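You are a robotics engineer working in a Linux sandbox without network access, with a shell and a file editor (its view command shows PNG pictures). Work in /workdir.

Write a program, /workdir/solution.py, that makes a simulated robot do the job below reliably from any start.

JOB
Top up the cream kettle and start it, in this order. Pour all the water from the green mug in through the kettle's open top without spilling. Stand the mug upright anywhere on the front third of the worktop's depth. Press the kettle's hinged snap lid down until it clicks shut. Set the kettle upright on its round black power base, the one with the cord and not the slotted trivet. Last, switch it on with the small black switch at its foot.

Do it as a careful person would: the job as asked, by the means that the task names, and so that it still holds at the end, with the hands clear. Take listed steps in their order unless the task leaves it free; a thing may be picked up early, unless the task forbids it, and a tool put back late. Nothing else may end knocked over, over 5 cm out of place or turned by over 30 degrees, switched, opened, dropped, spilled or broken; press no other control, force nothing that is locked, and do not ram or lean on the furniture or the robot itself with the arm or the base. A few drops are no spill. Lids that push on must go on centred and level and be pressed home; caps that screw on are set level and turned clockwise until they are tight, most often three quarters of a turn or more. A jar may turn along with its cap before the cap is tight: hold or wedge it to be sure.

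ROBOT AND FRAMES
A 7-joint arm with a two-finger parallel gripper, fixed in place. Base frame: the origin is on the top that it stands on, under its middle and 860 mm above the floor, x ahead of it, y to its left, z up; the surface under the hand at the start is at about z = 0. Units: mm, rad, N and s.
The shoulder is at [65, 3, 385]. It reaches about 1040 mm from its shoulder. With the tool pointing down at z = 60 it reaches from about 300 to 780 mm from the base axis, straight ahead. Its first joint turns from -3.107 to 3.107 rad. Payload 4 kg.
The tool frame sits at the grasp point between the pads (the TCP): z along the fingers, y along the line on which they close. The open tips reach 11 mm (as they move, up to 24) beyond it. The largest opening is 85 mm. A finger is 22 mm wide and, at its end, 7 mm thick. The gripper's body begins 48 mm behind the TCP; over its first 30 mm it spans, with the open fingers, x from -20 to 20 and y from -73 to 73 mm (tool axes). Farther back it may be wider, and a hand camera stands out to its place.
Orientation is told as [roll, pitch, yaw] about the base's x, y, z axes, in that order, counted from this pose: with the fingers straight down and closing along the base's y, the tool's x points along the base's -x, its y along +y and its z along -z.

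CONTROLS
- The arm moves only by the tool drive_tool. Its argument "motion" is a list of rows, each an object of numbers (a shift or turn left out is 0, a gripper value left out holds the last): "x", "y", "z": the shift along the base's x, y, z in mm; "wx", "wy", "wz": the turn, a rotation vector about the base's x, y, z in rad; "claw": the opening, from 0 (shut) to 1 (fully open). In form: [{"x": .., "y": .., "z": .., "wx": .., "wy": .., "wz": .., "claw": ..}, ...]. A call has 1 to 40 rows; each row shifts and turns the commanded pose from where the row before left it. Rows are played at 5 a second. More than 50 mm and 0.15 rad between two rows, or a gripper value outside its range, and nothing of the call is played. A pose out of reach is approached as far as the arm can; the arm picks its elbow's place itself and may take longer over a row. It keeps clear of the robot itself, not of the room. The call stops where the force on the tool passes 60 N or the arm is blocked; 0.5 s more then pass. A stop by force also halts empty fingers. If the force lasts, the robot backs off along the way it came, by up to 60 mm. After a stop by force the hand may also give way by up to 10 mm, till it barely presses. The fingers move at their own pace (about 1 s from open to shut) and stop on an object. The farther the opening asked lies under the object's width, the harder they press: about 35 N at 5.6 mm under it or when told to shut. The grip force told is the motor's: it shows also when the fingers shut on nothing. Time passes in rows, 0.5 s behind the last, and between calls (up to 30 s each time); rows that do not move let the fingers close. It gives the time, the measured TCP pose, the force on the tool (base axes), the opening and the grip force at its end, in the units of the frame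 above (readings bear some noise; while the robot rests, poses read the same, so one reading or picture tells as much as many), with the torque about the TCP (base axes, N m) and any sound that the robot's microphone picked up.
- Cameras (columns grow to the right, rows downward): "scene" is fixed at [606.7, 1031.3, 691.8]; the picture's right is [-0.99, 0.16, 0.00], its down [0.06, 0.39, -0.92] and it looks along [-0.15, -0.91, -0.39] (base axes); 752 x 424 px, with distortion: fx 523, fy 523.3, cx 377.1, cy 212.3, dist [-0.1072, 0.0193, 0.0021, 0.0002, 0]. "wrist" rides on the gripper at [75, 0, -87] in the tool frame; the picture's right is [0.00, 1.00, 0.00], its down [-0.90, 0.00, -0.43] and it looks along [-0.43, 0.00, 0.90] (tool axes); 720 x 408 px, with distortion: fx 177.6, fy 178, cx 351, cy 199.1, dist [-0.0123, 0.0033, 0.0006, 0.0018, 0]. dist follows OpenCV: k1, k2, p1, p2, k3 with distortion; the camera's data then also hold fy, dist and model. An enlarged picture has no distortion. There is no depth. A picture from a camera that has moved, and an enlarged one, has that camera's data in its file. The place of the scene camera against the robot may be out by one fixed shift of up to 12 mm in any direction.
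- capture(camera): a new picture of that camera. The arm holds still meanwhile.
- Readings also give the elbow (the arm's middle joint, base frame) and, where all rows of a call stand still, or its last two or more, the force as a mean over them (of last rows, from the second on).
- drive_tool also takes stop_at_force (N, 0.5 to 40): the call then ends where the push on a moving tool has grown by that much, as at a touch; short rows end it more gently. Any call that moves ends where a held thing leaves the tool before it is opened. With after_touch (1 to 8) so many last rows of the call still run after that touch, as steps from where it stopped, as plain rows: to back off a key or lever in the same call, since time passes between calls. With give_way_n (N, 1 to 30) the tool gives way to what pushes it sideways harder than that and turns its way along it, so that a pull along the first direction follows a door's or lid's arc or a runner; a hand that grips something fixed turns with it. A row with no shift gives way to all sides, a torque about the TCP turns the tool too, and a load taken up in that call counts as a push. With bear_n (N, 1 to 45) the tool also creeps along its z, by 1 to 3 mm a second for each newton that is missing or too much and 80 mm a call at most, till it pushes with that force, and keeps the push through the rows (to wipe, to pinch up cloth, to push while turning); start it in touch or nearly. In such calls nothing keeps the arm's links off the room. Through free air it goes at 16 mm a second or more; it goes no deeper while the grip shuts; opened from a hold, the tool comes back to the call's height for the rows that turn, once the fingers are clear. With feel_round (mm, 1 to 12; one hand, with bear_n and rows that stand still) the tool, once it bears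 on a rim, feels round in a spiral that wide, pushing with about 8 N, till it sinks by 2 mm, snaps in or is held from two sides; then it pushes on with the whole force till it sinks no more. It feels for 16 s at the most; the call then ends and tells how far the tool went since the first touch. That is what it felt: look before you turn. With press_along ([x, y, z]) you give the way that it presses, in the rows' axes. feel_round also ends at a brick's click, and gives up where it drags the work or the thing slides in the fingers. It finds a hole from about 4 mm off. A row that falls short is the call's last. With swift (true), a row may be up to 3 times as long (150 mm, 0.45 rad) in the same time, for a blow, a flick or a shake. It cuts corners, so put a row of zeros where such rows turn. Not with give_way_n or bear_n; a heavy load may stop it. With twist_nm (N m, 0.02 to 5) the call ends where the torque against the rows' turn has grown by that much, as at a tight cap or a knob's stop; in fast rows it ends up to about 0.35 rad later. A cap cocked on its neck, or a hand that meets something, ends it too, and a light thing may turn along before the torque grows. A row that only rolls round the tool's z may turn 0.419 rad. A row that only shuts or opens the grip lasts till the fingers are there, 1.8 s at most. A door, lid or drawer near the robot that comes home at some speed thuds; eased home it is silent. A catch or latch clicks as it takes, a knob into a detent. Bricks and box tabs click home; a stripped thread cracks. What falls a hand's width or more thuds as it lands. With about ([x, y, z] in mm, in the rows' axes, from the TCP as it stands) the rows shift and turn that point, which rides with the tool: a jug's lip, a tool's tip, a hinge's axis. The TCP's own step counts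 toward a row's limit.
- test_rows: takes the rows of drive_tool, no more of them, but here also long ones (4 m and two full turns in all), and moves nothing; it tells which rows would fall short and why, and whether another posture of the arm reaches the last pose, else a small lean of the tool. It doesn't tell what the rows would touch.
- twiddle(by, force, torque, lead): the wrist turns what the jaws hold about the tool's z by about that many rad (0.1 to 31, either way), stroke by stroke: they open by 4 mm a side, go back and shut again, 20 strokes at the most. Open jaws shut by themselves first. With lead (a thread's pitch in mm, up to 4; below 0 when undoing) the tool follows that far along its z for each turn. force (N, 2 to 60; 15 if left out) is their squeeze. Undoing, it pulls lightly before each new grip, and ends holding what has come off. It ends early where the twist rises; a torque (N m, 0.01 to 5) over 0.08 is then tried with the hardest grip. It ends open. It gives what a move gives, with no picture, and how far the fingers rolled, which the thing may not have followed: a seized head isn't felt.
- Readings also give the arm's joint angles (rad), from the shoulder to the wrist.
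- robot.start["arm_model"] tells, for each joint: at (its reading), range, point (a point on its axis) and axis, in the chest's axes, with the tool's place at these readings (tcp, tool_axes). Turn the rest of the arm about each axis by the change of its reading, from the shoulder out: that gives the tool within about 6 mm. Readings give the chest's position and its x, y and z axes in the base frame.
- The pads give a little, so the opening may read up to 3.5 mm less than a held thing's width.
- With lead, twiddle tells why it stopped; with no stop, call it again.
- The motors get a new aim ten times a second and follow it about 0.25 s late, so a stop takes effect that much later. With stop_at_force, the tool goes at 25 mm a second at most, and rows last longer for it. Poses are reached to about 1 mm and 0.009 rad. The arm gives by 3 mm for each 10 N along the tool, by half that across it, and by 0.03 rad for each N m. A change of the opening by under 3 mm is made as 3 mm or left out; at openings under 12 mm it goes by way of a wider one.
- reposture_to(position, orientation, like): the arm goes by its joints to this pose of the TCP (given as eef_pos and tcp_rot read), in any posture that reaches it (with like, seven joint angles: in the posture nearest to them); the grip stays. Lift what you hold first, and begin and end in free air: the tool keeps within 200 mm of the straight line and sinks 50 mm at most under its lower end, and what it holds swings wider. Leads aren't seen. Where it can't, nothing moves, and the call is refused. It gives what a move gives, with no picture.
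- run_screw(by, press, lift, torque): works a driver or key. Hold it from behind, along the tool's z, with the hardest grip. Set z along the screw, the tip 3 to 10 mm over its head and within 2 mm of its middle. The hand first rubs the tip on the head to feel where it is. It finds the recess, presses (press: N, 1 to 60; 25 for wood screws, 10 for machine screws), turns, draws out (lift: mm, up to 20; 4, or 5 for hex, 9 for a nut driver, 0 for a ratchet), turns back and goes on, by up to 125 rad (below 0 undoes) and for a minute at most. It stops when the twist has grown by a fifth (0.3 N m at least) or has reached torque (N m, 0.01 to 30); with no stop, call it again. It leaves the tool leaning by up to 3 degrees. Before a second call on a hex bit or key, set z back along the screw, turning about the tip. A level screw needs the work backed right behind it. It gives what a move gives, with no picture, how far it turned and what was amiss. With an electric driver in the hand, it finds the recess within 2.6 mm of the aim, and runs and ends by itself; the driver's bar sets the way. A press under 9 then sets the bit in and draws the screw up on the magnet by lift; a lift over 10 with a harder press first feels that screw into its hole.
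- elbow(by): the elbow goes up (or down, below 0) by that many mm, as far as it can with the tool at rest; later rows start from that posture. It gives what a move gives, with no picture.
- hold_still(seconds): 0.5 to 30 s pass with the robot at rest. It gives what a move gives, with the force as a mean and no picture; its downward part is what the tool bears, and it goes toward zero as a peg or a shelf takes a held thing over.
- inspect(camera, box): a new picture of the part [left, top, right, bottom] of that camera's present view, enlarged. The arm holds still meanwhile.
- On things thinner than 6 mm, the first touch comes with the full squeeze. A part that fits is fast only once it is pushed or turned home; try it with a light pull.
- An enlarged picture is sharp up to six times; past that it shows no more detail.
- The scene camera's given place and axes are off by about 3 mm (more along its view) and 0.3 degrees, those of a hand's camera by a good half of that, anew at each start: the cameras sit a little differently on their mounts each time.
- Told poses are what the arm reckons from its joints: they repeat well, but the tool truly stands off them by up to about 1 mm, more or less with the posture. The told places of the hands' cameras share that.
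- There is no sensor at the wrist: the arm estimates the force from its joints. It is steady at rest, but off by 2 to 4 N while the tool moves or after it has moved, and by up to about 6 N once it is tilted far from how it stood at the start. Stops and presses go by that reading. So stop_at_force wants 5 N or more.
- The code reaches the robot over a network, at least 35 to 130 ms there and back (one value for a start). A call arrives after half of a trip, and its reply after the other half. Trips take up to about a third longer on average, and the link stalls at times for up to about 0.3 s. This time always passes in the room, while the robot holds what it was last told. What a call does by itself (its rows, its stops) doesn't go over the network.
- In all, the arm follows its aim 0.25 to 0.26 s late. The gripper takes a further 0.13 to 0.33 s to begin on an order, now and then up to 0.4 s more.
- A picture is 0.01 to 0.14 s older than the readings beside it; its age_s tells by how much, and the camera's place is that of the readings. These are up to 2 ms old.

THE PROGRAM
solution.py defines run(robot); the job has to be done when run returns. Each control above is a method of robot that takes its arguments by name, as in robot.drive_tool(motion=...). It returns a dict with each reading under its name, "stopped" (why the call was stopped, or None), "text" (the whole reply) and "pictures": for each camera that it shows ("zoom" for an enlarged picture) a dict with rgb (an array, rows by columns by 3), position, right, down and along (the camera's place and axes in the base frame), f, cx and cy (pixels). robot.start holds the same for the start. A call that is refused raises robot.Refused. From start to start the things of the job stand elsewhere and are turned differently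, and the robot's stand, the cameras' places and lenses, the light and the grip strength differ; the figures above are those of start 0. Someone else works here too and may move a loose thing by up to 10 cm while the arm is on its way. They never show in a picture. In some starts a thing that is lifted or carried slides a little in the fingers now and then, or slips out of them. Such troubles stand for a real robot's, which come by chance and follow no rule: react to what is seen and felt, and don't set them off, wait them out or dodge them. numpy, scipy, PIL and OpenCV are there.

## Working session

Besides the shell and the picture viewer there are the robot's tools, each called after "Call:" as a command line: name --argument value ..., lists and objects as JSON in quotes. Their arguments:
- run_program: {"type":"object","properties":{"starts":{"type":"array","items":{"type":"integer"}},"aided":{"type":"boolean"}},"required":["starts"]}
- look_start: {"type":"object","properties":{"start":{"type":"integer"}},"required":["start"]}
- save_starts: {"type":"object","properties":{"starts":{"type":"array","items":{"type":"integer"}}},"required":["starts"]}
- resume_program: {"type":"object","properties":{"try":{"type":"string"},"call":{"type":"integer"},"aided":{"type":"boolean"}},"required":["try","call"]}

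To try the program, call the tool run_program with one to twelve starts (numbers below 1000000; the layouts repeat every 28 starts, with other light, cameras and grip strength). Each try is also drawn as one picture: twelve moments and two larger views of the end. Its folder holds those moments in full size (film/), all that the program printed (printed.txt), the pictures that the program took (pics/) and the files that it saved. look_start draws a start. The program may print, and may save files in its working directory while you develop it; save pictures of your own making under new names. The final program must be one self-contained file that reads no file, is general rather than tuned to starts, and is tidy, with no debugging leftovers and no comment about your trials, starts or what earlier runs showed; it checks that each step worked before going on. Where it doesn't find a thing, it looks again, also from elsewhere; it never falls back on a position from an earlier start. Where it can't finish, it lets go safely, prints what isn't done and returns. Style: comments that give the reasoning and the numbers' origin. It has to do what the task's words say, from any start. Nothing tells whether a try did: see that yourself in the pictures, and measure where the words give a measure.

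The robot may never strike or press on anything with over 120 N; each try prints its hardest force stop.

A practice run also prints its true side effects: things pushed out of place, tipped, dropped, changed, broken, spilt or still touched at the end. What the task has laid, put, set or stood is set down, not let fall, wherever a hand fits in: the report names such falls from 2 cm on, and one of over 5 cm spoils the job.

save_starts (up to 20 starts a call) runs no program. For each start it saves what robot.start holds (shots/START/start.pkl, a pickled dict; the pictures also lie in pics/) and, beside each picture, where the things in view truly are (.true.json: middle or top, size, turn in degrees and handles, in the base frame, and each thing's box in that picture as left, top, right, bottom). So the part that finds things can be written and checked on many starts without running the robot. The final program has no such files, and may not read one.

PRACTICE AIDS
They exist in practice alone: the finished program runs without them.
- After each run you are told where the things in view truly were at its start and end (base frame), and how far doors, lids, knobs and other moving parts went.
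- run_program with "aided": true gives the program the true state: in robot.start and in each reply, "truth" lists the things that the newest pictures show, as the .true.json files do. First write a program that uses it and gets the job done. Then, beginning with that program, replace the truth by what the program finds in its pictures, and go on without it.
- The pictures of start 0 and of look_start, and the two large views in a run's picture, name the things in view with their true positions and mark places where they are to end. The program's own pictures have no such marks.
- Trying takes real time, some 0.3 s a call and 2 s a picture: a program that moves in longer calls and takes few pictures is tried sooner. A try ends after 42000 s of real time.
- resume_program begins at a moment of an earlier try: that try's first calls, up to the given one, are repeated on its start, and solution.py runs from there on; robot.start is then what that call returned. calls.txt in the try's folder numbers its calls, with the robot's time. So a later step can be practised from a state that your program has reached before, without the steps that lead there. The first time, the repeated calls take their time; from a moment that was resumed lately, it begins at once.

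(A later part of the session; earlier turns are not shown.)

```bash
cd /workdir; ls; wc -l src/*.py; ls dev; cat dev/mk.sh
```

```text
__pycache__
dev
pics
runs
shots
solution.py
src
start0
view
  142 src/a_head.py
  224 src/b_shapes.py
  237 src/c_arm.py
  303 src/d_ways.py
   69 src/e_hand.py
   66 src/f_models.py
  387 src/g_eyes.py
  367 src/h_job.py
 1795 total
__pycache__
cal.py
cal2.py
cams.pkl
e1.py
e2.py
e3.py
e4.py
exp_base.py
f_models_param.py
kin0.py
lib0.py
load.py
log.py
looks.py
mk.sh
mont.py
par.json
par_base.json
par_kettle.json
par_mug.json
pr.sh
r0.py
r1.py
r2.py
r3.py
r4.py
r5.py
stub.py
summ.py
t1.py
t10.py
t11.py
t12.py
t13.py
t14.py
t15.py
t16.py
t2.py
t3.py
t4.py
t5.py
t6.py
t7.py
t8.py
t9.py
tru.py
truth.py
v1.py
v10.py
v11.py
v12.py
v13.py
v14.py
v15.py
v16.py
v17.py
v18.py
v19.py
v2.py
v3.py
v4.py
v5.py
v6.py
v7.py
v8.py
v9.py
vis0.py
vis1.py
x1.py
x2.py
x3.py
x_common.py
#!/bin/bash
cd /workdir; for f in src/?_*.py dev/x_common.py dev/$1; do cat $f; echo; echo; done > solution.py
```

```bash
cd /workdir; cat src/a_head.py src/b_shapes.py src/c_arm.py
```

```text
"""Top up the kettle from the mug, shut its lid, set it on its base and switch it on.

The program finds the worktop's corner, the mug, the kettle and the base by fitting
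their shapes to its pictures. For each step it lists many ways to do it, plays them
through on a model of the arm and the room, and takes the one with the most room to
spare. It looks again just before each touch and checks each step after it.

Units are mm, rad and N. A pose is a 4 x 4 matrix in the base frame; most functions
take stacks of poses or points, so that many ways are weighed at once.
"""
from collections import namedtuple
from contextlib import suppress
from functools import cache
from itertools import product

import cv2
import numpy as np
from scipy import ndimage
from scipy.sparse.csgraph import dijkstra
from scipy.spatial.transform import Rotation

EX, EY, UP = np.eye(3)
DEG = np.pi / 180
RANDOM = np.random.default_rng(0)


class Trouble(Exception):
    """A step can't go on as it was planned."""


# ---------------------------------------------------------------- poses

def unit(v):
    v = np.asarray(v, float)
    return v / np.maximum(np.linalg.norm(v, axis=-1, keepdims=True), 1e-12)


def times(amount, v):
    """Vectors v scaled by a stack of amounts."""
    return np.asarray(amount, float)[..., None] * v


def heading(angle):
    return times(np.cos(angle), EX) + times(np.sin(angle), EY)


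def wrapped(angle):
    return (angle + np.pi) % (2 * np.pi) - np.pi


def turned(v):
    """The matrix of a rotation vector (Rodrigues)."""
    v = np.asarray(v, float)
    half = np.linalg.norm(v, axis=-1)[..., None, None] / (2 * np.pi)
    k = np.cross(np.eye(3), v[..., None, :])
    return np.eye(3) + np.sinc(2 * half) * k + 0.5 * np.sinc(half) ** 2 * (k @ k)


def turn_vector(r):
    """The rotation vector of a matrix, for turns short of a half turn."""
    sine = (r - np.swapaxes(r, -1, -2))[..., [2, 0, 1], [1, 2, 0]] / 2
    cosine = (np.trace(r, axis1=-2, axis2=-1) - 1) / 2
    return times(np.arctan2(np.linalg.norm(sine, axis=-1), cosine), unit(sine))


def pose(place=(0, 0, 0), axes=np.eye(3)):
    place = np.asarray(place, float)
    t = np.zeros(np.broadcast_shapes(place.shape[:-1], axes.shape[:-2]) + (4, 4))
    t[..., :3, :3], t[..., :3, 3], t[..., 3, 3] = axes, place, 1
    return t


def place_of(t):
    return t[..., :3, 3]


def yaw_of(t):
    return np.arctan2(t[..., 1, 0], t[..., 0, 0])


def tilt_of(t):
    return np.arccos(np.clip(t[..., 2, 2], -1, 1))


def inverse(t):
    back = np.swapaxes(t[..., :3, :3], -1, -2)
    return pose(-(back @ t[..., :3, 3:])[..., 0], back)


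def carried(t, points):
    """Points (..., n, 3) of a frame t, told in the frame that t is told in."""
    return points @ np.swapaxes(t[..., :3, :3], -1, -2) + t[..., None, :3, 3]


def upright(place, yaw):
    return pose(place, turned(times(yaw, UP)))


def aimed(place, z, x):
    """A pose with its z along z and its x as near to x as can be."""
    z = unit(z)
    y = unit(np.cross(z, x))
    return pose(place, np.stack(np.broadcast_arrays(np.cross(y, z), y, z), -1))


def about(point, v):
    """The motion that turns by the rotation vector v about a point."""
    return pose(point, turned(v)) @ pose(-np.asarray(point, float))


def raised(t, by):
    return pose(times(by, UP)) @ t


def backed(t, by):
    """A tool pose drawn back along the fingers."""
    return t @ pose(times(by, -UP))


def gap_between(a, b):
    """The shift and the turn that lead from pose a to pose b."""
    return (place_of(b) - place_of(a),
            turn_vector(b[..., :3, :3] @ np.swapaxes(a[..., :3, :3], -1, -2)))


def part_way(a, b, share):
    shift, turn = gap_between(a, b)
    return pose(place_of(a) + times(share, shift), turned(times(share, turn)) @ a[..., :3, :3])


def chain(*keys, steps=1):
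    """Stacks of key poses joined to paths (ways, poses, 4, 4), in straight steps."""
    keys = np.broadcast_arrays(*[k.reshape(-1, 4, 4) for k in keys])
    path = [part_way(a, b, (i + 1) / steps) for a, b in zip(keys, keys[1:]) for i in range(steps)]
    return np.stack([keys[0]] + path, 1)


def choices(*options):
    """All combinations of the options, as one array for each."""
    return np.array(list(product(*options)), float).T


# ---------------------------------------------------------------- shapes
# The sizes of the things and the furniture were measured in enlarged pictures. A thing's
# frame is at the middle of its foot, with z up and x toward its handle.

MUG_RADIUS, MUG_HEIGHT = 39.0, 95.0
MUG_HANDLE = np.array([[38, 0, 78.7], [55, 0, 82], [69, 0, 72], [73, 0, 55], [67, 0, 37],
                       [55, 0, 23.7], [38, 0, 21]])  # the middle line of its loop
MUG_HANDLE_RADIUS = 5.5

KETTLE_HEIGHT, KETTLE_FOOT, KETTLE_RIM = 196.0, 78.0, 62.0  # height, radii
KETTLE_HANDLE = np.array([[60, 0, 177.4], [101, 0, 180.3], [115.6, 0, 172.5], [121.8, 0, 157],
                          [127, 0, 71], [120.4, 0, 52], [106, 0, 41.7], [73, 0, 36]])
KETTLE_HANDLE_RADIUS = 12.0
SPOUT = np.array([[-54, 0, 170], [-69, 0, 188]], float)
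HINGE = np.array([61.5, 0, 199])
LID_OPEN, LID_AJAR = 82 * DEG, 3 * DEG  # standing open; lying on its catch
LID_RADIUS, LID_FRONT = 61.0, -46.0  # a disc with its front cut off for the spout
KNOB, KNOB_RADIUS = np.array([-13, 0, 230.0]), 13.0  # the middle of its top, lid shut
SWITCH_YAW = -60 * DEG
SWITCH_PIVOT, SWITCH_TRAVEL = np.array([72, 0, 22.0]), 14 * DEG
PADDLE_MIDDLE, PADDLE_HALF = np.array([111.5, 0, 22]), np.array([14, 13, 4.0])
PRESS_POINT = np.array([115, 0, 26.0])

BASE_RADIUS, BASE_RIM, BASE_SEAT = 89.5, 23.0, 17.0  # radius, heights

# The room's frame is at the worktop's corner between its front edge and the side wall,
# with x along that edge toward the wall and y out to the front.
DEPTH = 750.0
CLUTTER, ROUND = 110.0, 35.0  # the height of the food behind the front third, and its rounding
FLAT = 18.0  # the height of the board and the trivet
FAR = 5000.0
ROOM_BOXES = np.array([
    [[20, -FAR, -FAR], [FAR, FAR, FAR]],  # side wall
    [[-FAR, -FAR, -FAR], [FAR, -755, FAR]],  # back wall
    [[-FAR, -FAR, 540], [-340, -570, 700]],  # shelf with what stands on it
    [[-490, -FAR, 410], [-450, -600, 560]],  # its bracket
    [[-322, -FAR, 20], [-274, -714, 185]],  # plug and hanging cord
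    [[-65, 135, 195], [FAR, 700, 250]],  # towel rail
    [[-160, 220, 650], [FAR, 360, 890]],  # lamp
    [[-FAR, -FAR, 0], [-1050, -400, 280]],  # bottles
], float)
UNSEEN = np.array([[-450, -300, 0], [0, 0, 310.0]])  # kept clear of till the kettle is found
STAND_BOXES = np.array([  # base frame
    [[-110, -135, 0], [135, 232, 102]],  # plate
    [[-102, 135, 0], [-22, 215, 760]],  # post
    [[-100, 120, 750], [25, 230, 910]],  # its head
], float)


def to_box(p, low, high):
    d = np.maximum(low - p, p - high)
    return np.linalg.norm(np.maximum(d, 0), axis=-1) + np.minimum(d.max(-1), 0)


def to_slab(side, z, low, high):
    """Distance to an upright solid, from the distance to its side and the height."""
    ends = np.maximum(low - z, z - high)
    return (np.hypot(np.maximum(side, 0), np.maximum(ends, 0))
            + np.minimum(np.maximum(side, ends), 0))


def to_line(p, corners):
    best = np.inf
    for a, b in zip(corners, corners[1:]):
        share = np.clip((p - a) @ (b - a) / ((b - a) @ (b - a)), 0, 1)
        best = np.minimum(best, np.linalg.norm(p - a - times(share, b - a), axis=-1))
    return best


def ring(radius, z, count, middle=(0, 0, 0)):
    return radius * heading(np.arange(count) * 2 * np.pi / count) + z * UP + middle


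def balls(points, radius):
    points = np.asarray(points, float).reshape(-1, 3)
    return np.column_stack([points, np.full(len(points), radius)])


def kettle_radius(z):
    return np.interp(z, [20, KETTLE_HEIGHT - 6], [KETTLE_FOOT, KETTLE_RIM])


def lid_frame(angle):
    return about(HINGE, times(angle, EY))


def switch_frame(angle=0.0):
    return upright((0, 0, 0), SWITCH_YAW) @ about(SWITCH_PIVOT, times(angle, EY))


def to_mug(p):
    body = to_slab(np.hypot(p[..., 0], p[..., 1]) - MUG_RADIUS, p[..., 2], 0, MUG_HEIGHT)
    return np.minimum(body, to_line(p, MUG_HANDLE) - MUG_HANDLE_RADIUS)


def to_lid(p, angle):
    p = carried(inverse(lid_frame(angle)), p)
    side = np.maximum(np.hypot(p[..., 0], p[..., 1]) - LID_RADIUS, LID_FRONT - p[..., 0])
    dome = KETTLE_HEIGHT + 7 + np.clip(-0.3 * side, 0, 12)
    knob = np.hypot(p[..., 0] - KNOB[0], p[..., 1]) - KNOB_RADIUS
    return np.minimum(to_slab(side, p[..., 2], KETTLE_HEIGHT, dome),
                      to_slab(knob, p[..., 2], KNOB[2] - 11, KNOB[2]))


def to_kettle_body(p):
    side = np.hypot(p[..., 0], p[..., 1]) - kettle_radius(p[..., 2])
    return np.minimum.reduce([to_slab(side, p[..., 2], 0, KETTLE_HEIGHT), to_line(p, SPOUT) - 9,
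                              to_line(p, KETTLE_HANDLE) - KETTLE_HANDLE_RADIUS])


def to_switch(p):
    p = carried(inverse(switch_frame()), p)
    return to_box(p, PADDLE_MIDDLE - PADDLE_HALF, PADDLE_MIDDLE + PADDLE_HALF)


# Balls (x, y, z, radius) that stand for a thing while it is carried.
MUG_BALLS = np.vstack([balls(ring(MUG_RADIUS - 5, z, 14), 5) for z in (4, 26, 48, 70, 91)]
                      + [balls(MUG_HANDLE, MUG_HANDLE_RADIUS)])
KETTLE_JUTS = np.vstack([  # handle and switch
    balls(KETTLE_HANDLE[1:-1], KETTLE_HANDLE_RADIUS),
    balls(carried(switch_frame(), PADDLE_MIDDLE + [[9, -9, 0], [9, 9, 0]]), 5)])
KETTLE_BALLS = np.vstack([balls(ring(kettle_radius(z) - 12, z, 12), 12) for z in (12, 100, 190)]
                         + [KETTLE_JUTS, balls(SPOUT, 9), balls(KNOB, 10)])

FULL_OPENING = 85.0
FINGER_WIDTH = 22.0


def knuckle(opening):
    """(y, z) of a finger's joint: it swings on a link of 57.5 mm about (13, -77.5)."""
    y = opening / 2 + 7.7
    return np.array([y, -77.5 + np.sqrt(57.5 ** 2 - (y - 13) ** 2)])


def tip_reach(opening):
    """How far the tips stand beyond the TCP: 11 mm when open, 24 mm when shut."""
    return knuckle(opening)[1] + 44.5


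def finger_balls(opening):
    joint = knuckle(opening)
    outer = joint + [18, -6.5]
    swing = np.arcsin((knuckle(FULL_OPENING)[0] - 13) / 57.5) - np.arcsin((joint[0] - 13) / 57.5)
    crank = np.array([30.6, -83.5]) + 31.7 * np.array([np.cos(swing - 0.12), np.sin(swing - 0.12)])
    parts = [(np.linspace([opening / 2 + 4, joint[1] + 11], [opening / 2 + 4, joint[1] + 40.5], 4),
              7, 4),  # pad
             ([joint + [1, 12], joint + [8, 2]], 6, 7),  # its back
             (np.linspace(joint, [13, -77.5], 4)[:3], 12.5, 7),  # inner link
             (np.linspace(outer, crank, 4), 7, 7)]  # outer link
    return np.vstack([balls([(sx * x, sy * y, z) for y, z in line], radius)
                      for line, x, radius in parts for sx in (-1, 1) for sy in (-1, 1)])


PALM_BALLS = np.vstack([
    balls([(x, y, -58) for x in (-9, 9) for y in (-15, 0, 15)], 10),
    balls([(0, y, -78) for y in (-18, 18)], 21),
    balls([(0, 0, z) for z in (-112, -140, -170, -200, -235)], 42),  # the wrist's barrel
    balls([(-38, y, z) for y in (-10, 10) for z in (-90, -113)], 18),  # the box on its back
    balls([(82, 0, -99)], 24), balls([(56, 0, -116)], 11),  # camera and stalk
    balls([(57, y, -148) for y in (-25, 0, 25)], 27)])  # the housing behind them


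def hand_balls(opening):
    return np.vstack([finger_balls(opening), PALM_BALLS])


def least_gap(distance, frames, parts):
    """How near balls that ride on each of the frames come to a shape."""
    return (distance(carried(frames, parts[..., :3])) - parts[..., 3]).min(-1)


class World:
    """Where things are known to be, and how far points are from them."""

    def __init__(self):
        self.room = self.mug = self.kettle = self.base = None
        self.lid = LID_OPEN
        self.tall = None  # a function: how far points are, sideways, from tall things near the base

    def but(self, **changes):
        other = World()
        other.__dict__.update(self.__dict__, **changes)
        return other

    def to_kettle(self, p, skip):
        d = to_kettle_body(p)
        if "lid" not in skip:
            d = np.minimum(d, to_lid(p, self.lid))
        return d if "switch" in skip else np.minimum(d, to_switch(p))

    def to_clutter(self, p):
        """All behind the front third counts as taken, but for what was seen to be low."""
        side = carried(inverse(self.room), p)[..., 1] + DEPTH / 3
        low = to_slab(side, p[..., 2], -FAR, FLAT)
        if self.tall is not None:
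            side = np.maximum(side, self.tall(p))
        return np.minimum(low, to_slab(side + ROUND, p[..., 2], -FAR, CLUTTER - ROUND) - ROUND)

    def distance(self, points, skip=()):
        p = points.reshape(-1, 3)
        d = np.full(len(p), 150.0)  # farther than this is all the same

        def meet(near, shape):
            d[near] = np.minimum(d[near], shape(p[near]))

        for boxes, at in ((STAND_BOXES, p), (ROOM_BOXES, carried(inverse(self.room), p))):
            for low, high in boxes:
                near = ((at > low - 150) & (at < high + 150)).all(-1)
                d[near] = np.minimum(d[near], to_box(at[near], low, high))
        if self.kettle is None:
            d = np.minimum(d, to_box(at, *UNSEEN))
        if "top" not in skip:
            d = np.minimum(d, to_slab(at[:, 1], p[:, 2], -FAR, 0))
        if "clutter" not in skip:
            meet(p[:, 2] < CLUTTER + 150, self.to_clutter)
        for name, shape, reach in (("mug", to_mug, 180),
                                   ("kettle", lambda q: self.to_kettle(q, skip), 280)):
            frame = getattr(self, name)
            if frame is not None and name not in skip:
                near = np.linalg.norm(p - place_of(frame) - 0.5 * reach * UP, axis=-1) < reach
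                meet(near, lambda q: shape(carried(inverse(frame), q)))
        return d.reshape(points.shape[:-1])


# ---------------------------------------------------------------- the arm and its plans

# The weights (N) of upper arm, forearm and hand in an arm of this build, how many joints bear
# each, and what the motors hold (N mm) by this reckoning. Beyond that the arm sinks.
LINK_WEIGHTS, BORNE_BY = [23.0, 16.0, 21.0], np.array([3, 5, 7, 7])
STRENGTH = np.array([36.0] * 4 + [8.3] * 3) * 1000


class Arm:
    """Kinematics from the arm's own model, for stacks of joint angles."""

    def __init__(self, start):
        model = start["arm_model"]
        chest = pose(start["chest position"], np.array(start["chest axes"]).T)
        self.at, self.limits = np.array(model["at"]), np.array(model["range"])
        self.points = carried(chest, np.array(model["point"]))
        self.axes = unit(np.array(model["axis"]) @ chest[:3, :3].T)
        x, _, z = np.array(model["tool_axes"])
        self.tool = chest @ aimed(model["tcp"], z, x)
        self.shoulder = self.points[1]
        elbow, wrist = self.points[3], self.points[5]
        self.reach = np.linalg.norm(elbow - self.shoulder) + np.linalg.norm(wrist - elbow)
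        self.wrist = carried(inverse(self.tool), wrist[None])

    def forward(self, q):
        """The tool's pose, and a point on each joint's axis with that axis."""
        turns = turned(times(q - self.at, self.axes))
        r, shift, points, axes = np.eye(3), np.zeros(q.shape[:-1] + (3,)), [], []
        for i in range(7):
            points.append(r @ self.points[i] + shift)
            r = r @ turns[..., i, :, :]
            axes.append(r @ self.axes[i])
            shift = points[-1] - r @ self.points[i]
        return pose(shift, r) @ self.tool, np.stack(points, -2), np.stack(axes, -2)

    def solve(self, q, goal, rounds):
        """Steps of least joint motion toward a pose, which is how the arm itself moves.
        Gives the angles and whether they reach the pose."""
        for i in range(rounds + 1):
            tool, points, axes = self.forward(q)
            shift, turn = gap_between(tool, goal)
            miss = np.concatenate([shift / 1000, turn], -1)
            if i == rounds:
                return q, np.abs(miss).max(-1) < 0.002
            j = np.concatenate([np.cross(axes, place_of(tool)[..., None, :] - points) / 1000,
                                axes], -1)
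            gram = np.swapaxes(j, -1, -2) @ j + 1e-5 * np.eye(6)
            step = (j @ np.linalg.solve(gram, miss[..., None]))[..., 0]
            step /= np.maximum(1, np.abs(step).max(-1, keepdims=True) / 0.5)
            q = np.clip(q + step, *self.limits.T)

    def postures(self, goals):
        """One posture for each goal, from a random elbow-up guess."""
        wrist = carried(goals, self.wrist)[:, 0] - self.shoulder
        swing = RANDOM.uniform(-1.45, 1.45, len(goals))
        q = np.array([0, 0.6, 0, 1.4, 0, 0.8, 0]) + RANDOM.uniform(-1, 1, (len(goals), 7)) * [
            0, 0.3, 0, 0.3, 2.0, 1.0, 2.6]
        q[:, 1] += 0.35 * swing ** 2
        q[:, 0], q[:, 2] = np.arctan2(wrist[:, 1], wrist[:, 0]) + 0.7 * swing, 1.2 * swing
        q, reached = self.solve(q, goals, 20)
        return q, reached & (q[:, 1] > -0.3)  # not those that reach over the back

    def spare_angle(self, q):
        return np.minimum(q - self.limits[:, 0], self.limits[:, 1] - q).min(-1)

    def in_reach(self, tools):
        """A quick test by the wrist's distance; the folded elbow leaves it 245 mm out."""
        d = np.linalg.norm(carried(tools, self.wrist)[..., 0, :] - self.shoulder, axis=-1)
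        return (d < self.reach - 8) & (d > 255)

    def strain(self, q, weight, centre):
        """The largest share of its strength that a motor needs for the arm and a load."""
        tool, points, axes = self.forward(q)
        shoulder, elbow, wrist = (points[..., i, :] for i in (1, 3, 5))
        lumps = (shoulder + 0.57 * (elbow - shoulder), elbow + 0.6 * (wrist - elbow),
                 wrist + 146 * tool[..., :3, 2], centre)
        torque = sum(times(w, np.arange(7) < joints) * np.cross(lump[..., None, :] - points, axes)[..., 2]
                     for lump, w, joints in zip(lumps, LINK_WEIGHTS + [weight], BORNE_BY))
        return (np.abs(torque) / STRENGTH).max(-1)

    def clearance(self, q, world):
        """How near the links come to the room, and the hand to the links."""
        tool, points, _ = self.forward(q)
        shoulder, elbow, wrist = (points[..., i, None, :] for i in (1, 3, 5))
        upper = shoulder + times(np.linspace(0, 1, 6), elbow - shoulder)
        fore = elbow + times(np.linspace(0.2, 1, 5), wrist - elbow)
        # The links are 90 mm thick; the housings of their joints stand out sideways.
        radii = np.array([55, 58, 65, 70, 62, 55, 50, 52, 60])
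        room = (world.distance(np.concatenate([upper[..., 2:, :], fore], -2)) - radii).min(-1)
        column = self.shoulder - times([0, 80, 160, 240], UP)
        own = np.concatenate([upper[..., 1:4, :], np.broadcast_to(column, q.shape[:-1] + (4, 3))], -2)
        hand = carried(tool, np.array([[0, 0, 0], [0, 0, -70], [40, 0, -125], [0, 0, -220.0]]))
        apart = np.linalg.norm(hand[..., None, :] - own[..., None, :, :], axis=-1).min((-1, -2))
        return np.minimum(room, apart - 130)


# A stretch of a plan: paths of the tool (ways, poses, 4, 4), the fingers' opening, the
# clearance that it needs, what the hand may touch, and what it carries as (its balls, its
# pose in the tool's frame for each way, what it may touch), and how much that weighs.
Leg = namedtuple("Leg", "path opening margin touch load weight", defaults=(15.0, (), None, 0.0))
Plan = namedtuple("Plan", "index paths posture cost")

ARM_MARGIN = 12.0
JOINT_MARGIN = 0.16  # nearer to a joint's end the arm leaves the path of least motion


def spare_room(arm, world, legs, strict=1.0):
    """For each way, the least clearance that hand and load have beyond each leg's margin.
    The legs' ends come first, since most ways fail there."""
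    spare = np.where(np.all([arm.in_reach(leg.path).all(1) for leg in legs], 0), np.inf, -1)
    for part, leg in product((np.s_[-1:], np.s_[:-1]), legs[::-1]):
        live = spare > 0
        path = leg.path[live, part]
        if not path.size:
            continue
        room = least_gap(lambda p: world.distance(p, leg.touch), path, hand_balls(leg.opening))
        if leg.load:
            parts, held, touch = leg.load
            path = path @ np.broadcast_to(held, (len(live), 4, 4))[live, None]
            room = np.minimum(room, least_gap(lambda p: world.distance(p, touch), path, parts))
        spare[live] = np.minimum(spare[live], room.min(-1) - strict * leg.margin)
    return spare


def arm_cost(arm, world, legs, ways, q, most_strain):
    """Follows these ways of the legs from the postures q. The cost grows as joints near their
    ends or their strength, as links near the room, and where joints must race; it is endless
    where a way can't be gone."""
    path = np.concatenate([leg.path for leg in legs], 1)[ways]
    cost = np.full(len(q), np.inf)
    live, angles = np.arange(len(q)), q[:, None]
    for i in range(path.shape[1]):
        q, fine = arm.solve(angles[:, -1], path[live, i], 3)
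        fine &= (arm.spare_angle(q) > JOINT_MARGIN) & (np.abs(q - angles[:, -1]).max(1) < 0.7)
        live, angles = live[fine], np.concatenate([angles, q[:, None]], 1)[fine]
        if not len(live):
            return cost
    joints = arm.spare_angle(angles).min(1)
    race = np.abs(np.diff(angles, axis=1)).max((1, 2))
    room = arm.clearance(angles[:, 1:], world).min(1)
    weight = np.concatenate([np.full(leg.path.shape[1], leg.weight) for leg in legs])
    loads = np.concatenate([leg.path @ leg.load[1][..., None, :, :] if leg.load else leg.path for leg in legs], 1)
    strain = arm.strain(angles[:, 1:], weight, place_of(loads[ways[live]] @ pose(60 * UP))).max(1)
    cost[live] = np.where((room > ARM_MARGIN) & (strain < most_strain), 0, np.inf) + (
        2 * np.maximum(0.45 - joints, 0) + np.maximum(50 - room, 0) / 60
        + 2 * np.maximum(race - 0.4, 0) + np.maximum((strain - 0.88) / 0.11, 0) ** 2)
    return cost


def best_way(arm, world, ways, posture=None, near=None, patience=16):
    """The cheapest way that hand and arm can go, or None. `ways` are their costs and a
    function that gives the legs of some of them. The way begins in the given posture, or
    else in the one that suits it best, with a small preference for those near to `near`."""
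    cost, legs_of = ways
    order = np.argsort(cost + RANDOM.uniform(0, 0.05, len(cost)))[:np.isfinite(cost).sum()]
    # Once the arm is on a way, half the margins will do, since things have been measured anew.
    best, strict, roomy = (None, 1, 10) if posture is None else (None, 0.5, 18)
    while patience and len(order) and not (best and best.cost < cost[order[0]] + 0.2):
        pool, total = order[:0], np.zeros(0)
        while len(order) and len(pool) < 24:
            batch, order = order[:60], order[60:]
            room = spare_room(arm, world, legs_of(batch), strict)
            pool = np.r_[pool, batch[room > 0]]
            total = np.r_[total, (cost[batch] + np.maximum(1 - room / roomy, 0) ** 2 * roomy / 25)[room > 0]]
        if not len(pool):
            break
        patience -= 1
        legs = legs_of(pool)
        if posture is None:
            tried = np.repeat(np.arange(len(pool)), max(8, 200 // len(pool)))
            q, fine = arm.postures(legs[0].path[tried, 0])
        else:
            tried = np.arange(len(pool))
            q, fine = arm.solve(np.tile(posture, (len(pool), 1)), legs[0].path[:, 0], 6)
        tried, q = tried[fine], q[fine]
        total = total[tried] + arm_cost(arm, world, legs, tried, q, 1.04 - 0.04 * strict)
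        if near is not None:
            total += 0.02 * np.abs(q - near).sum(1)
        if total.min(initial=np.inf) < (best.cost if best else np.inf):
            i = np.argmin(total)
            best = Plan(pool[tried[i]], [leg.path[tried[i]] for leg in legs], q[i], total[i])
    return best


def find_route(arm, world, start, goal, opening):
    """Postures from start to goal with straight, clear joint moves between them. The stops
    to choose from are retreats from both ends, postures with the hand in the free air ahead,
    and random ones between those. A move is only checked once the shortest route wants it."""
    hand, ends = hand_balls(opening), np.array([start, goal])

    def room(q):
        return np.minimum(arm.clearance(q, world), least_gap(world.distance, arm.forward(q)[0], hand))

    def clear(a, b):
        q = np.linspace(a, b, 2 + int(np.abs(a - b).sum() / 0.04))
        # 30 mm to spare, but near the route's ends, which may be closer to things.
        need = (end_room[:, None] - 4 + 40 * np.abs(q - ends[:, None]).max(-1)).min(0)
        return (room(q) > np.minimum(need, 30)).all()

    end_room = room(ends)
    if clear(start, goal):
        return ends
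    end, up, back = choices([0, 1], [0, 70, 150, 260, 380], [0, 60, 120])
    retreats = ends[end.astype(int)]
    retreats = arm.solve(retreats, raised(backed(arm.forward(retreats)[0], back), up), 8)[0]
    retreats = retreats[room(retreats) > end_room[end.astype(int)]]
    # With the upper arm upright, the first and third joints can unwind against each other.
    shoulders = [(start[0] + by, 0, start[2] + by) for by in (-0.9, 0, 0.9)]
    ahead = np.array([[*shoulder, 1.45, q[4], np.clip(q[5], -1.4, 1.4), q[6]]
                      for shoulder in shoulders + [(0, 0, 0), (-0.5, 0.3, 0), (0.5, 0.3, 0)]
                      for q in (start, ends.mean(0), goal)])
    for spread in (0.2, 0.4, 0.7, 1.0):
        a, b = (group[RANDOM.integers(0, len(group), 400)]
                for group in (np.vstack([ends, retreats]), np.vstack([ends, ahead])))
        stops = a + RANDOM.uniform(0, 1, (400, 1)) * (b - a)
        stops += RANDOM.normal(size=stops.shape) * RANDOM.uniform(0, spread, (400, 1))
        stops = np.vstack([ahead, stops])
        fine = (arm.spare_angle(stops) > JOINT_MARGIN) & (room(stops) > 42)
        stops = np.vstack([ends, retreats, stops[fine][:80]])
        length = np.linalg.norm((stops[:, None] - stops) * [1, 1, 0.7, 0.8, 0.5, 0.6, 0.3], axis=-1)
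        length = length ** 1.3 + 0.25
        passed = set()
        for _ in range(400):
            total, before = dijkstra(length, indices=0, return_predecessors=True)
            if np.isinf(total[1]):
                break
            route = [1]
            while route[0]:
                route.insert(0, before[route[0]])
            for i, j in zip(route, route[1:]):
                if (i, j) not in passed and not clear(stops[i], stops[j]):
                    length[i, j] = length[j, i] = np.inf
                    break
                passed.add((i, j))
            else:
                return stops[route]
    raise Trouble("there is no clear route for the arm")
```

```bash
cd /workdir; cat src/d_ways.py
```

```text
# ---------------------------------------------------------------- ways to do each step
# Each function gives the costs of many ways and a function that makes the legs of some.

STAND_OFF = 90.0  # the hand stops this far short of a thing and looks at it again
HOVER = 25.0  # a carried thing's last stop over the place where it is set down
OVER_LID, OVER_CLUTTER = 335.0, CLUTTER + 40  # carrying heights; the open lid's top is at 305
OPENING = {"mug": FULL_OPENING, "kettle": 46.0}  # 11 mm on each side of the kettle's handle
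GRIP_WIDTH = {"mug": 2 * MUG_RADIUS, "kettle": 2 * KETTLE_HANDLE_RADIUS}
WEIGHT = {"mug": 6.0, "kettle": 15.0}  # with their water, as the arm feels them
CAMERA = np.array([75, 0, -87.0])  # the wrist camera's place in the tool's frame


def slanted(turn, dip):
    """The direction with this heading that points down by this angle."""
    return times(np.cos(dip), heading(turn)) - times(np.sin(dip), UP)


def at_height(t, z):
    return raised(t, z - t[..., 2, 3])


def across(start, spot, swing, z, steps=9):
    """Paths of an upright thing at the height z to a spot, turning by swing on the way."""
    share = np.linspace(0, 1, steps)
    places = place_of(start) + times(share, (spot - place_of(start))[..., None, :])
    return at_height(upright(places, yaw_of(start) + swing[:, None] * share), z)


def swings(start, yaw, long_way):
    """The turn from a pose's yaw to another yaw, the short or the long way round."""
    swing = wrapped(yaw - yaw_of(start))
    return swing - long_way * np.sign(swing) * 2 * np.pi


def taking(grip, name):
    """The legs on which the open hand comes to a grip along its fingers."""
    return [Leg(chain(backed(grip, STAND_OFF)), OPENING[name]),
            Leg(chain(backed(grip, STAND_OFF / 2), grip), OPENING[name], 6, (name,))]


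def leaving(grip, name):
    return [Leg(chain(grip, backed(grip, STAND_OFF), steps=2), OPENING[name], 6, (name,))]


def holding(path, grip, name, margin=10.0, on=None):
    """The leg on which the hand carries a thing along a path of that thing."""
    load = (MUG_BALLS if name == "mug" else KETTLE_BALLS, inverse(grip), (name, on))
    return [Leg(path @ grip[..., None, :, :], GRIP_WIDTH[name] + 8 * (name == "kettle"), margin, (name,),
                load, 0.0 if on else WEIGHT[name])]


def view_ways(points, steep, chance):
    """Poses from which the wrist camera sees these points, the more `steep` the more from
    right above. The fingers leave it free from 20 degrees over their line to 30 under it."""
    middle = points.mean(0) * [1, 1, 0]
    toward = np.arctan2(middle[1], middle[0])
    short, aside, z, dip, roll = choices([0, 70, 140, 220, 300], [-100, 0, 100], [430, 510, 590],
                                         np.arange(45, 91, 15) * DEG, np.array([0, 90, -90, 180]) * DEG)
    eyes = carried(upright(middle, toward), np.column_stack([-short, aside, z]))
    cameras = aimed(eyes, slanted(toward, dip), heading(toward) + UP) @ upright((0, 0, 0), roll)
    x, y, far = np.moveaxis(carried(inverse(cameras), points), -1, 0)
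    seen = (np.abs(np.arctan2(x, far) + 5 * DEG) < 25 * DEG) & (np.abs(y) < 1.5 * far)
    cost = (3 * (1 - seen.mean(1)) + steep * np.hypot(short, aside) / z + z / 1000 + 0.05 * np.abs(roll)
            + RANDOM.uniform(0, chance, len(z)))
    return cost, lambda i: [Leg(chain(cameras[i] @ pose(-CAMERA)), FULL_OPENING, 45)]


def front_spots(world, away_from, apart):
    """Places along the middle of the front third, the better the farther from a thing."""
    x, y = choices(np.arange(-700, -160, 30), -DEPTH / 6 + np.array([-35, 0, 35]))
    spots = carried(world.room, np.column_stack([x, y, 0 * x]))
    crowded = np.maximum(apart - np.linalg.norm(spots - place_of(away_from), axis=1), 0)
    return spots, crowded / 150 + np.abs(y + DEPTH / 6) / 200


def mug_grips(turn, dip, z, short):
    """Tool poses in the mug's frame across its middle, if the mug leaves room for them."""
    grips = backed(aimed(times(z, UP), slanted(turn, dip), heading(turn) + UP), short)
    handle = least_gap(lambda p: to_line(p, MUG_HANDLE), grips, finger_balls(80)) - MUG_HANDLE_RADIUS
    return grips[np.minimum(least_gap(to_mug, grips, PALM_BALLS), handle) > 4.5]


# To pour, the hand comes almost level with the mug's handle beyond the fingertips. It holds
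# the mug at half its height, 5 mm short of its axis so that the palm clears the rim.
# Where there is no room for that, it comes more steeply and has to hold it higher.
POUR_GRIPS = np.concatenate([
    mug_grips(*choices(np.arange(-50, 51, 10) * DEG, np.array([14, 22]) * DEG, [48], [5])),
    mug_grips(*choices(np.r_[-50:51:20, 150:211:20] * DEG, np.array([36, 52]) * DEG, [64], [5]))])
TOP_GRIPS = mug_grips(*choices(np.r_[-45:46:15, 135:226:15] * DEG, np.array([55, 70, 85]) * DEG, [66], [0]))

# The lip's height over the kettle's rim at each tilt, so that the mug's wall and foot clear
# the rim by 15 mm. Water first runs back along the wall, so the lip starts past the middle.
POUR_TILT = np.array([0, 15, 30, 45, 60, 75, 90, 102, 114]) * DEG
POUR_HEIGHT = np.array([122, 118, 106, 88, 66, 44, 26, 20, 20])
POUR_AHEAD = np.array([10, 10, 12, 14, 14, 12, 7, 1, -5])


def pouring(middle, lip, toward):
    """The mug's poses as it tilts over the point of its rim at the angle `lip`."""
    middle, lip, toward = (np.asarray(v)[:, None] for v in (middle, lip, toward))
    where = middle + times(POUR_AHEAD, heading(toward)) + times(POUR_HEIGHT, UP)
    tilt = turned(times(POUR_TILT, heading(toward + np.pi / 2)))
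    return (pose(where, tilt) @ upright((0, 0, 0), toward - lip)
            @ pose(-MUG_RADIUS * heading(lip) - MUG_HEIGHT * UP))


def pour_ways(world, mug, held=None):
    """From the mug's pose to the end of the pour. The open lid often forces the mug higher.
    Water that meets a finger or the handle is thrown about, so the lip keeps from both."""
    grips = POUR_GRIPS if held is None else held[None]
    which, aside, toward, extra, shy = choices(
        range(len(grips)), np.arange(-52.5, 53, 15) * DEG, np.arange(0, 360, 10) * DEG,
        [5, 35, 65, 100, 115], [0, 8])
    which = which.astype(int)
    lip = wrapped(np.arctan2(grips[which, 1, 2], grips[which, 0, 2]) + aside)
    swing = swings(mug, toward - lip, 0)
    cost = (extra / 110 + shy / 40 + 0.6 * (aside / (60 * DEG)) ** 4 + 0.1 * np.abs(swing)
            + np.maximum(60 - np.abs(lip) / DEG, 0) / 50 + 0.5 * (grips[which, 2, 2] < -0.5))
    middle = carried(world.kettle, times(-shy, EX) + times(KETTLE_HEIGHT + extra, UP))

    def legs(i):
        grip, pour = grips[which[i]], pouring(middle[i], lip[i], toward[i])
        over = across(mug, place_of(pour[:, 0]), swing[i], OVER_LID)
        lift = taking(mug @ grip, "mug") + holding(
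            chain(raised(mug, HOVER), over[:, 0], steps=4), grip, "mug")
        return (lift if held is None else []) + holding(over, grip, "mug") + holding(
            np.concatenate([chain(over[:, -1], pour[:, 0], steps=2), pour[:, 1:]], 1), grip, "mug", 12)

    return np.where(np.abs(lip) > 39 * DEG, cost, np.inf), legs


def down_ways(world, name, thing, grip, hold, here):
    """From a thing's pose in the air to a place on the front third, and off it. The place is
    well away from the other thing, or, with `here`, right below if that is free."""
    spots, cost = front_spots(world, world.kettle if name == "mug" else world.mug, 380)
    if here and -DEPTH / 3 + 45 < place_of(inverse(world.room) @ thing)[1] < -45:
        spots, cost = np.vstack([spots, place_of(thing)]), np.r_[cost + 1, 0]
    which, swing, z = choices(range(len(spots)), np.arange(-240, 241, 15) * DEG,
                              np.unique(np.maximum(thing[2, 3], [HOVER, OVER_CLUTTER, OVER_LID])))
    which = which.astype(int)

    def legs(i):
        over = across(thing, spots[which[i]], swing[i], z[i, None], 13)
        down = chain(over[:, -1], at_height(over[:, -1], HOVER), steps=4)
        return (holding(chain(thing, over[:, 0], steps=3)[:, 1:], hold, name, 0, "top")
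                + holding(over, hold, name, 5) + holding(down, hold, name, 5)
                + leaving(at_height(over[:, -1], 0) @ grip, name))

    return cost[which] + 0.08 * np.abs(swing) + (z - thing[2, 3]) / 200, legs


def shift_ways(world, name, goal):
    """To stand the mug or the kettle at a goal from where it can be taken for its step.
    The mug is lifted from above; the kettle is drawn over the worktop."""
    thing = getattr(world, name)
    grips, costs, z = ((TOP_GRIPS, 1 + TOP_GRIPS[:, 2, 2], HOVER) if name == "mug"
                       else (DRAW_GRIPS, DRAW_COSTS, 0))
    which, long_way = choices(range(len(grips)), [0, 1]).astype(int)
    grip, swing = grips[which], swings(thing, yaw_of(goal), long_way)

    def legs(i):
        path = across(thing, place_of(goal), swing[i], z, 13)
        return (taking(thing @ grip[i], name) + holding(path[:, 1:], grip[i], name, 5, "top")
                + leaving(goal @ grip[i], name))

    return np.where(np.abs(swing) < 230 * DEG, costs[which] + 0.2 * np.abs(swing), np.inf), legs


def pointing(lean, toward, roll):
    """Poses of the shut hand, leaning to point toward a heading, that have the lowest part of
    the fingertips at the origin: the middle of their end, of an edge, or a corner."""
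    tools = aimed((0, 0, 0), slanted(toward, np.pi / 2 - lean), heading(toward) + UP) @ upright((0, 0, 0), roll)
    corners = carried(tools, np.array([[x, y, tip_reach(0)] for x in (-10, 10) for y in (-6, 6)]))
    weight = np.exp(-corners[..., 2:] / 1.5)
    lowest = (weight * corners).sum(1) / weight.sum(1)
    lowest[:, 2] = corners[..., 2].min(1)
    return pose(-lowest) @ tools


def pressing(spot, hands, touch):
    """The legs on which the fingertips come to a spot and straight down on it."""
    on = pose(spot) @ hands
    return [Leg(chain(backed(raised(on, 20), STAND_OFF)), 0), Leg(chain(raised(on, 20)), 0, 7),
            Leg(chain(raised(on, -4)), 0, 4, (touch,))]


def lid_ways(world):
    """The fingertips sweep the open lid over by its knob; a lid that lies on its catch they
    press straight down on its knob, since a push from the side would slide the kettle."""
    lean, toward, roll = choices(np.array([6, 18, 30, 42, 54]) * DEG, np.arange(0, 360, 20) * DEG,
                                 np.array([0, 90, -90]) * DEG)
    hands = pointing(lean, toward, roll)
    knob = carried(lid_frame(world.lid), KNOB[None])[0]
    behind, swept, knob = carried(world.kettle, knob + np.array([[42, 0, -4], [-50, 0, -4], [0, 0, 0]]))

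    def legs(i):
        if world.lid < LID_OPEN / 2:
            return pressing(knob, hands[i], "lid")
        start = pose(behind) @ hands[i]
        return [Leg(chain(backed(start, STAND_OFF)), 0), Leg(chain(start), 0, 10),
                Leg(chain(pose(swept) @ hands[i]), 0, 10, ("lid",))]

    return lean ** 2 + 0.15 * np.abs(roll), legs


def switch_ways(world):
    """The hand leans in from outside, so that it clears the kettle's body and handle."""
    lean, aside, roll = choices(np.array([12, 24, 36]) * DEG, np.arange(-60, 61, 30) * DEG,
                                np.array([0, 90, -90, 180]) * DEG)
    paddle = world.kettle @ switch_frame()
    hands = pointing(lean, yaw_of(paddle) + np.pi + aside, roll)
    return (lean ** 2 + 0.1 * np.abs(aside) + 0.15 * np.abs(roll),
            lambda i: pressing(carried(paddle, PRESS_POINT[None])[0], hands[i], "switch"))


def draw_grips():
    """Tool poses in the kettle's frame that pinch the top bar of its handle from above, and
    their costs; for a handle that is out of reach, also some that pinch the knob."""
    dip, side = choices(np.arange(75, 126, 10) * DEG, [-1, 1])
    bar = aimed([98, 0, 184], slanted(0 * dip, dip), times(side, EX))
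    turn, dip = choices(np.arange(0, 360, 30) * DEG, np.array([55, 70]) * DEG)
    knob = backed(aimed(KNOB - 6 * UP, slanted(turn, dip), UP), tip_reach(2 * KNOB_RADIUS) - 3)
    grips = np.concatenate([bar, knob])
    lid = least_gap(lambda p: to_lid(p, 0), grips, PALM_BALLS)
    return grips[lid > 8], (1 + grips[:, 2, 2] + 1.5 * (np.arange(len(grips)) >= len(bar)))[lid > 8]


def wrench_grips():
    """Tool poses in the kettle's frame with one finger inside the upright bar of the handle
    and one outside it. Pads on the bar's sides would let the 1.5 kg swing down between them;
    for the same reason the fingers lie square to the handle's plane. They dip but little,
    since a steep hand would bear the bar on its very tips."""
    side, dip = choices([-1, 1], np.array([12, 21, 30]) * DEG)
    return backed(aimed([125, 0, 124], slanted(side * 90 * DEG, dip), UP), -5)


def wedged(grips, angle):
    """Such grips, rolled so far that the pads' edges wedge the bar and bear the kettle level."""
    return grips @ upright((0, 0, 0), angle * np.sign(grips[..., 1, 2]))


def wedge_at(width):
    """That angle, from how far the bar has prised the pads apart."""
    angles = np.linspace(0, 50 * DEG, 26)
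    return np.interp(width, GRIP_WIDTH["kettle"] / np.cos(angles) + FINGER_WIDTH * np.tan(angles), angles)


(DRAW_GRIPS, DRAW_COSTS), WRENCH_GRIPS = draw_grips(), wrench_grips()
BASE_YAWS = np.arange(0, 360, 5) * DEG


def base_yaw_costs(arm, world):
    """How well the kettle's handle and switch are clear, and the switch can be pressed, for
    each turn of the kettle on its base."""
    costs = []
    for yaw in BASE_YAWS:
        there = world.but(kettle=upright(place_of(world.base) + BASE_SEAT * UP, yaw), lid=0)
        room = least_gap(lambda p: there.distance(p, ("kettle",)), there.kettle, KETTLE_JUTS)
        cost, legs = switch_ways(there)
        press = spare_room(arm, there, legs(np.arange(len(cost)))) if room > 5 else np.zeros(1)
        costs.append(2 / (1 + (press > 0).sum()) + 4 / room if (press > 0).any() else np.inf)
    return np.array(costs)


def kettle_ways(world, yaw_costs, kettle, grips, holds, taken=False):
    """From the kettle's pose to the base, and off its handle. `grips` are the hand's poses
    on the standing kettle, `holds` those on the hanging one."""
    which, yaw, long_way = choices(range(len(grips)), range(len(BASE_YAWS)), [0, 1]).astype(int)
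    swing = swings(kettle, BASE_YAWS[yaw], long_way)
    dip = -np.arcsin(grips[which, 2, 2])
    cost = yaw_costs[yaw] + 0.1 * np.abs(swing) + 2 * np.maximum(dip - 21 * DEG, 0)
    # Where the base is close under the plug, the wide foot comes down in front of that.
    above = place_of(world.base) + OVER_CLUTTER * UP
    above += world.room[:3, 1] * np.clip(KETTLE_FOOT + 25 - world.distance(above, ("clutter", "kettle")), 0, 25)

    def legs(i):
        grip, hold = grips[which[i]], holds[which[i]]
        over = across(kettle, above, swing[i], OVER_CLUTTER, 13)
        seated = upright(place_of(world.base) + BASE_SEAT * UP, BASE_YAWS[yaw[i]])
        lift = taking(kettle @ grip, "kettle") + holding(
            chain(raised(kettle, HOVER), over[:, 0], steps=2), hold, "kettle", 6)
        down = holding(chain(over[:, -1], raised(seated, 2 * HOVER), steps=2)[:, 1:], hold, "kettle", 4)
        return (([] if taken else lift) + holding(over, hold, "kettle", 6) + down
                + [Leg(chain(seated @ hold), OPENING["kettle"], 6, ("kettle",))]
                + leaving(seated @ grip, "kettle"))

    return np.where(np.abs(swing) < 260 * DEG, cost, np.inf), legs


def goals(world, name):
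    """Where to stand a thing that can't be taken where it is, the likeliest first. The hand
    has most room for the mug from the open front, and for the kettle with its handle toward
    the front or the back."""
    thing, other = (world.mug, world.kettle) if name == "mug" else (world.kettle, world.mug)
    spots, cost = front_spots(world, other, 330)
    cost += np.linalg.norm(spots - place_of(thing), axis=1) / 300
    out = np.linalg.norm(spots[:, :2] - [60, 0], axis=1)
    cost += np.maximum(np.abs(out - (330 if name == "mug" else 560)) - 40, 0) / 80
    which, yaw = choices(range(len(spots)), np.array(
        [-130, -90, -50] if name == "mug" else [-150, -120, -60, -30, 0, 160, 185]) * DEG + yaw_of(world.room))
    cost = cost[which.astype(int)] + 0.25 * np.abs(swings(thing, yaw, 0))
    order = np.argsort(cost + RANDOM.uniform(0, 0.4, len(cost)))[:30]
    return upright(spots[which[order].astype(int)], yaw[order])
```

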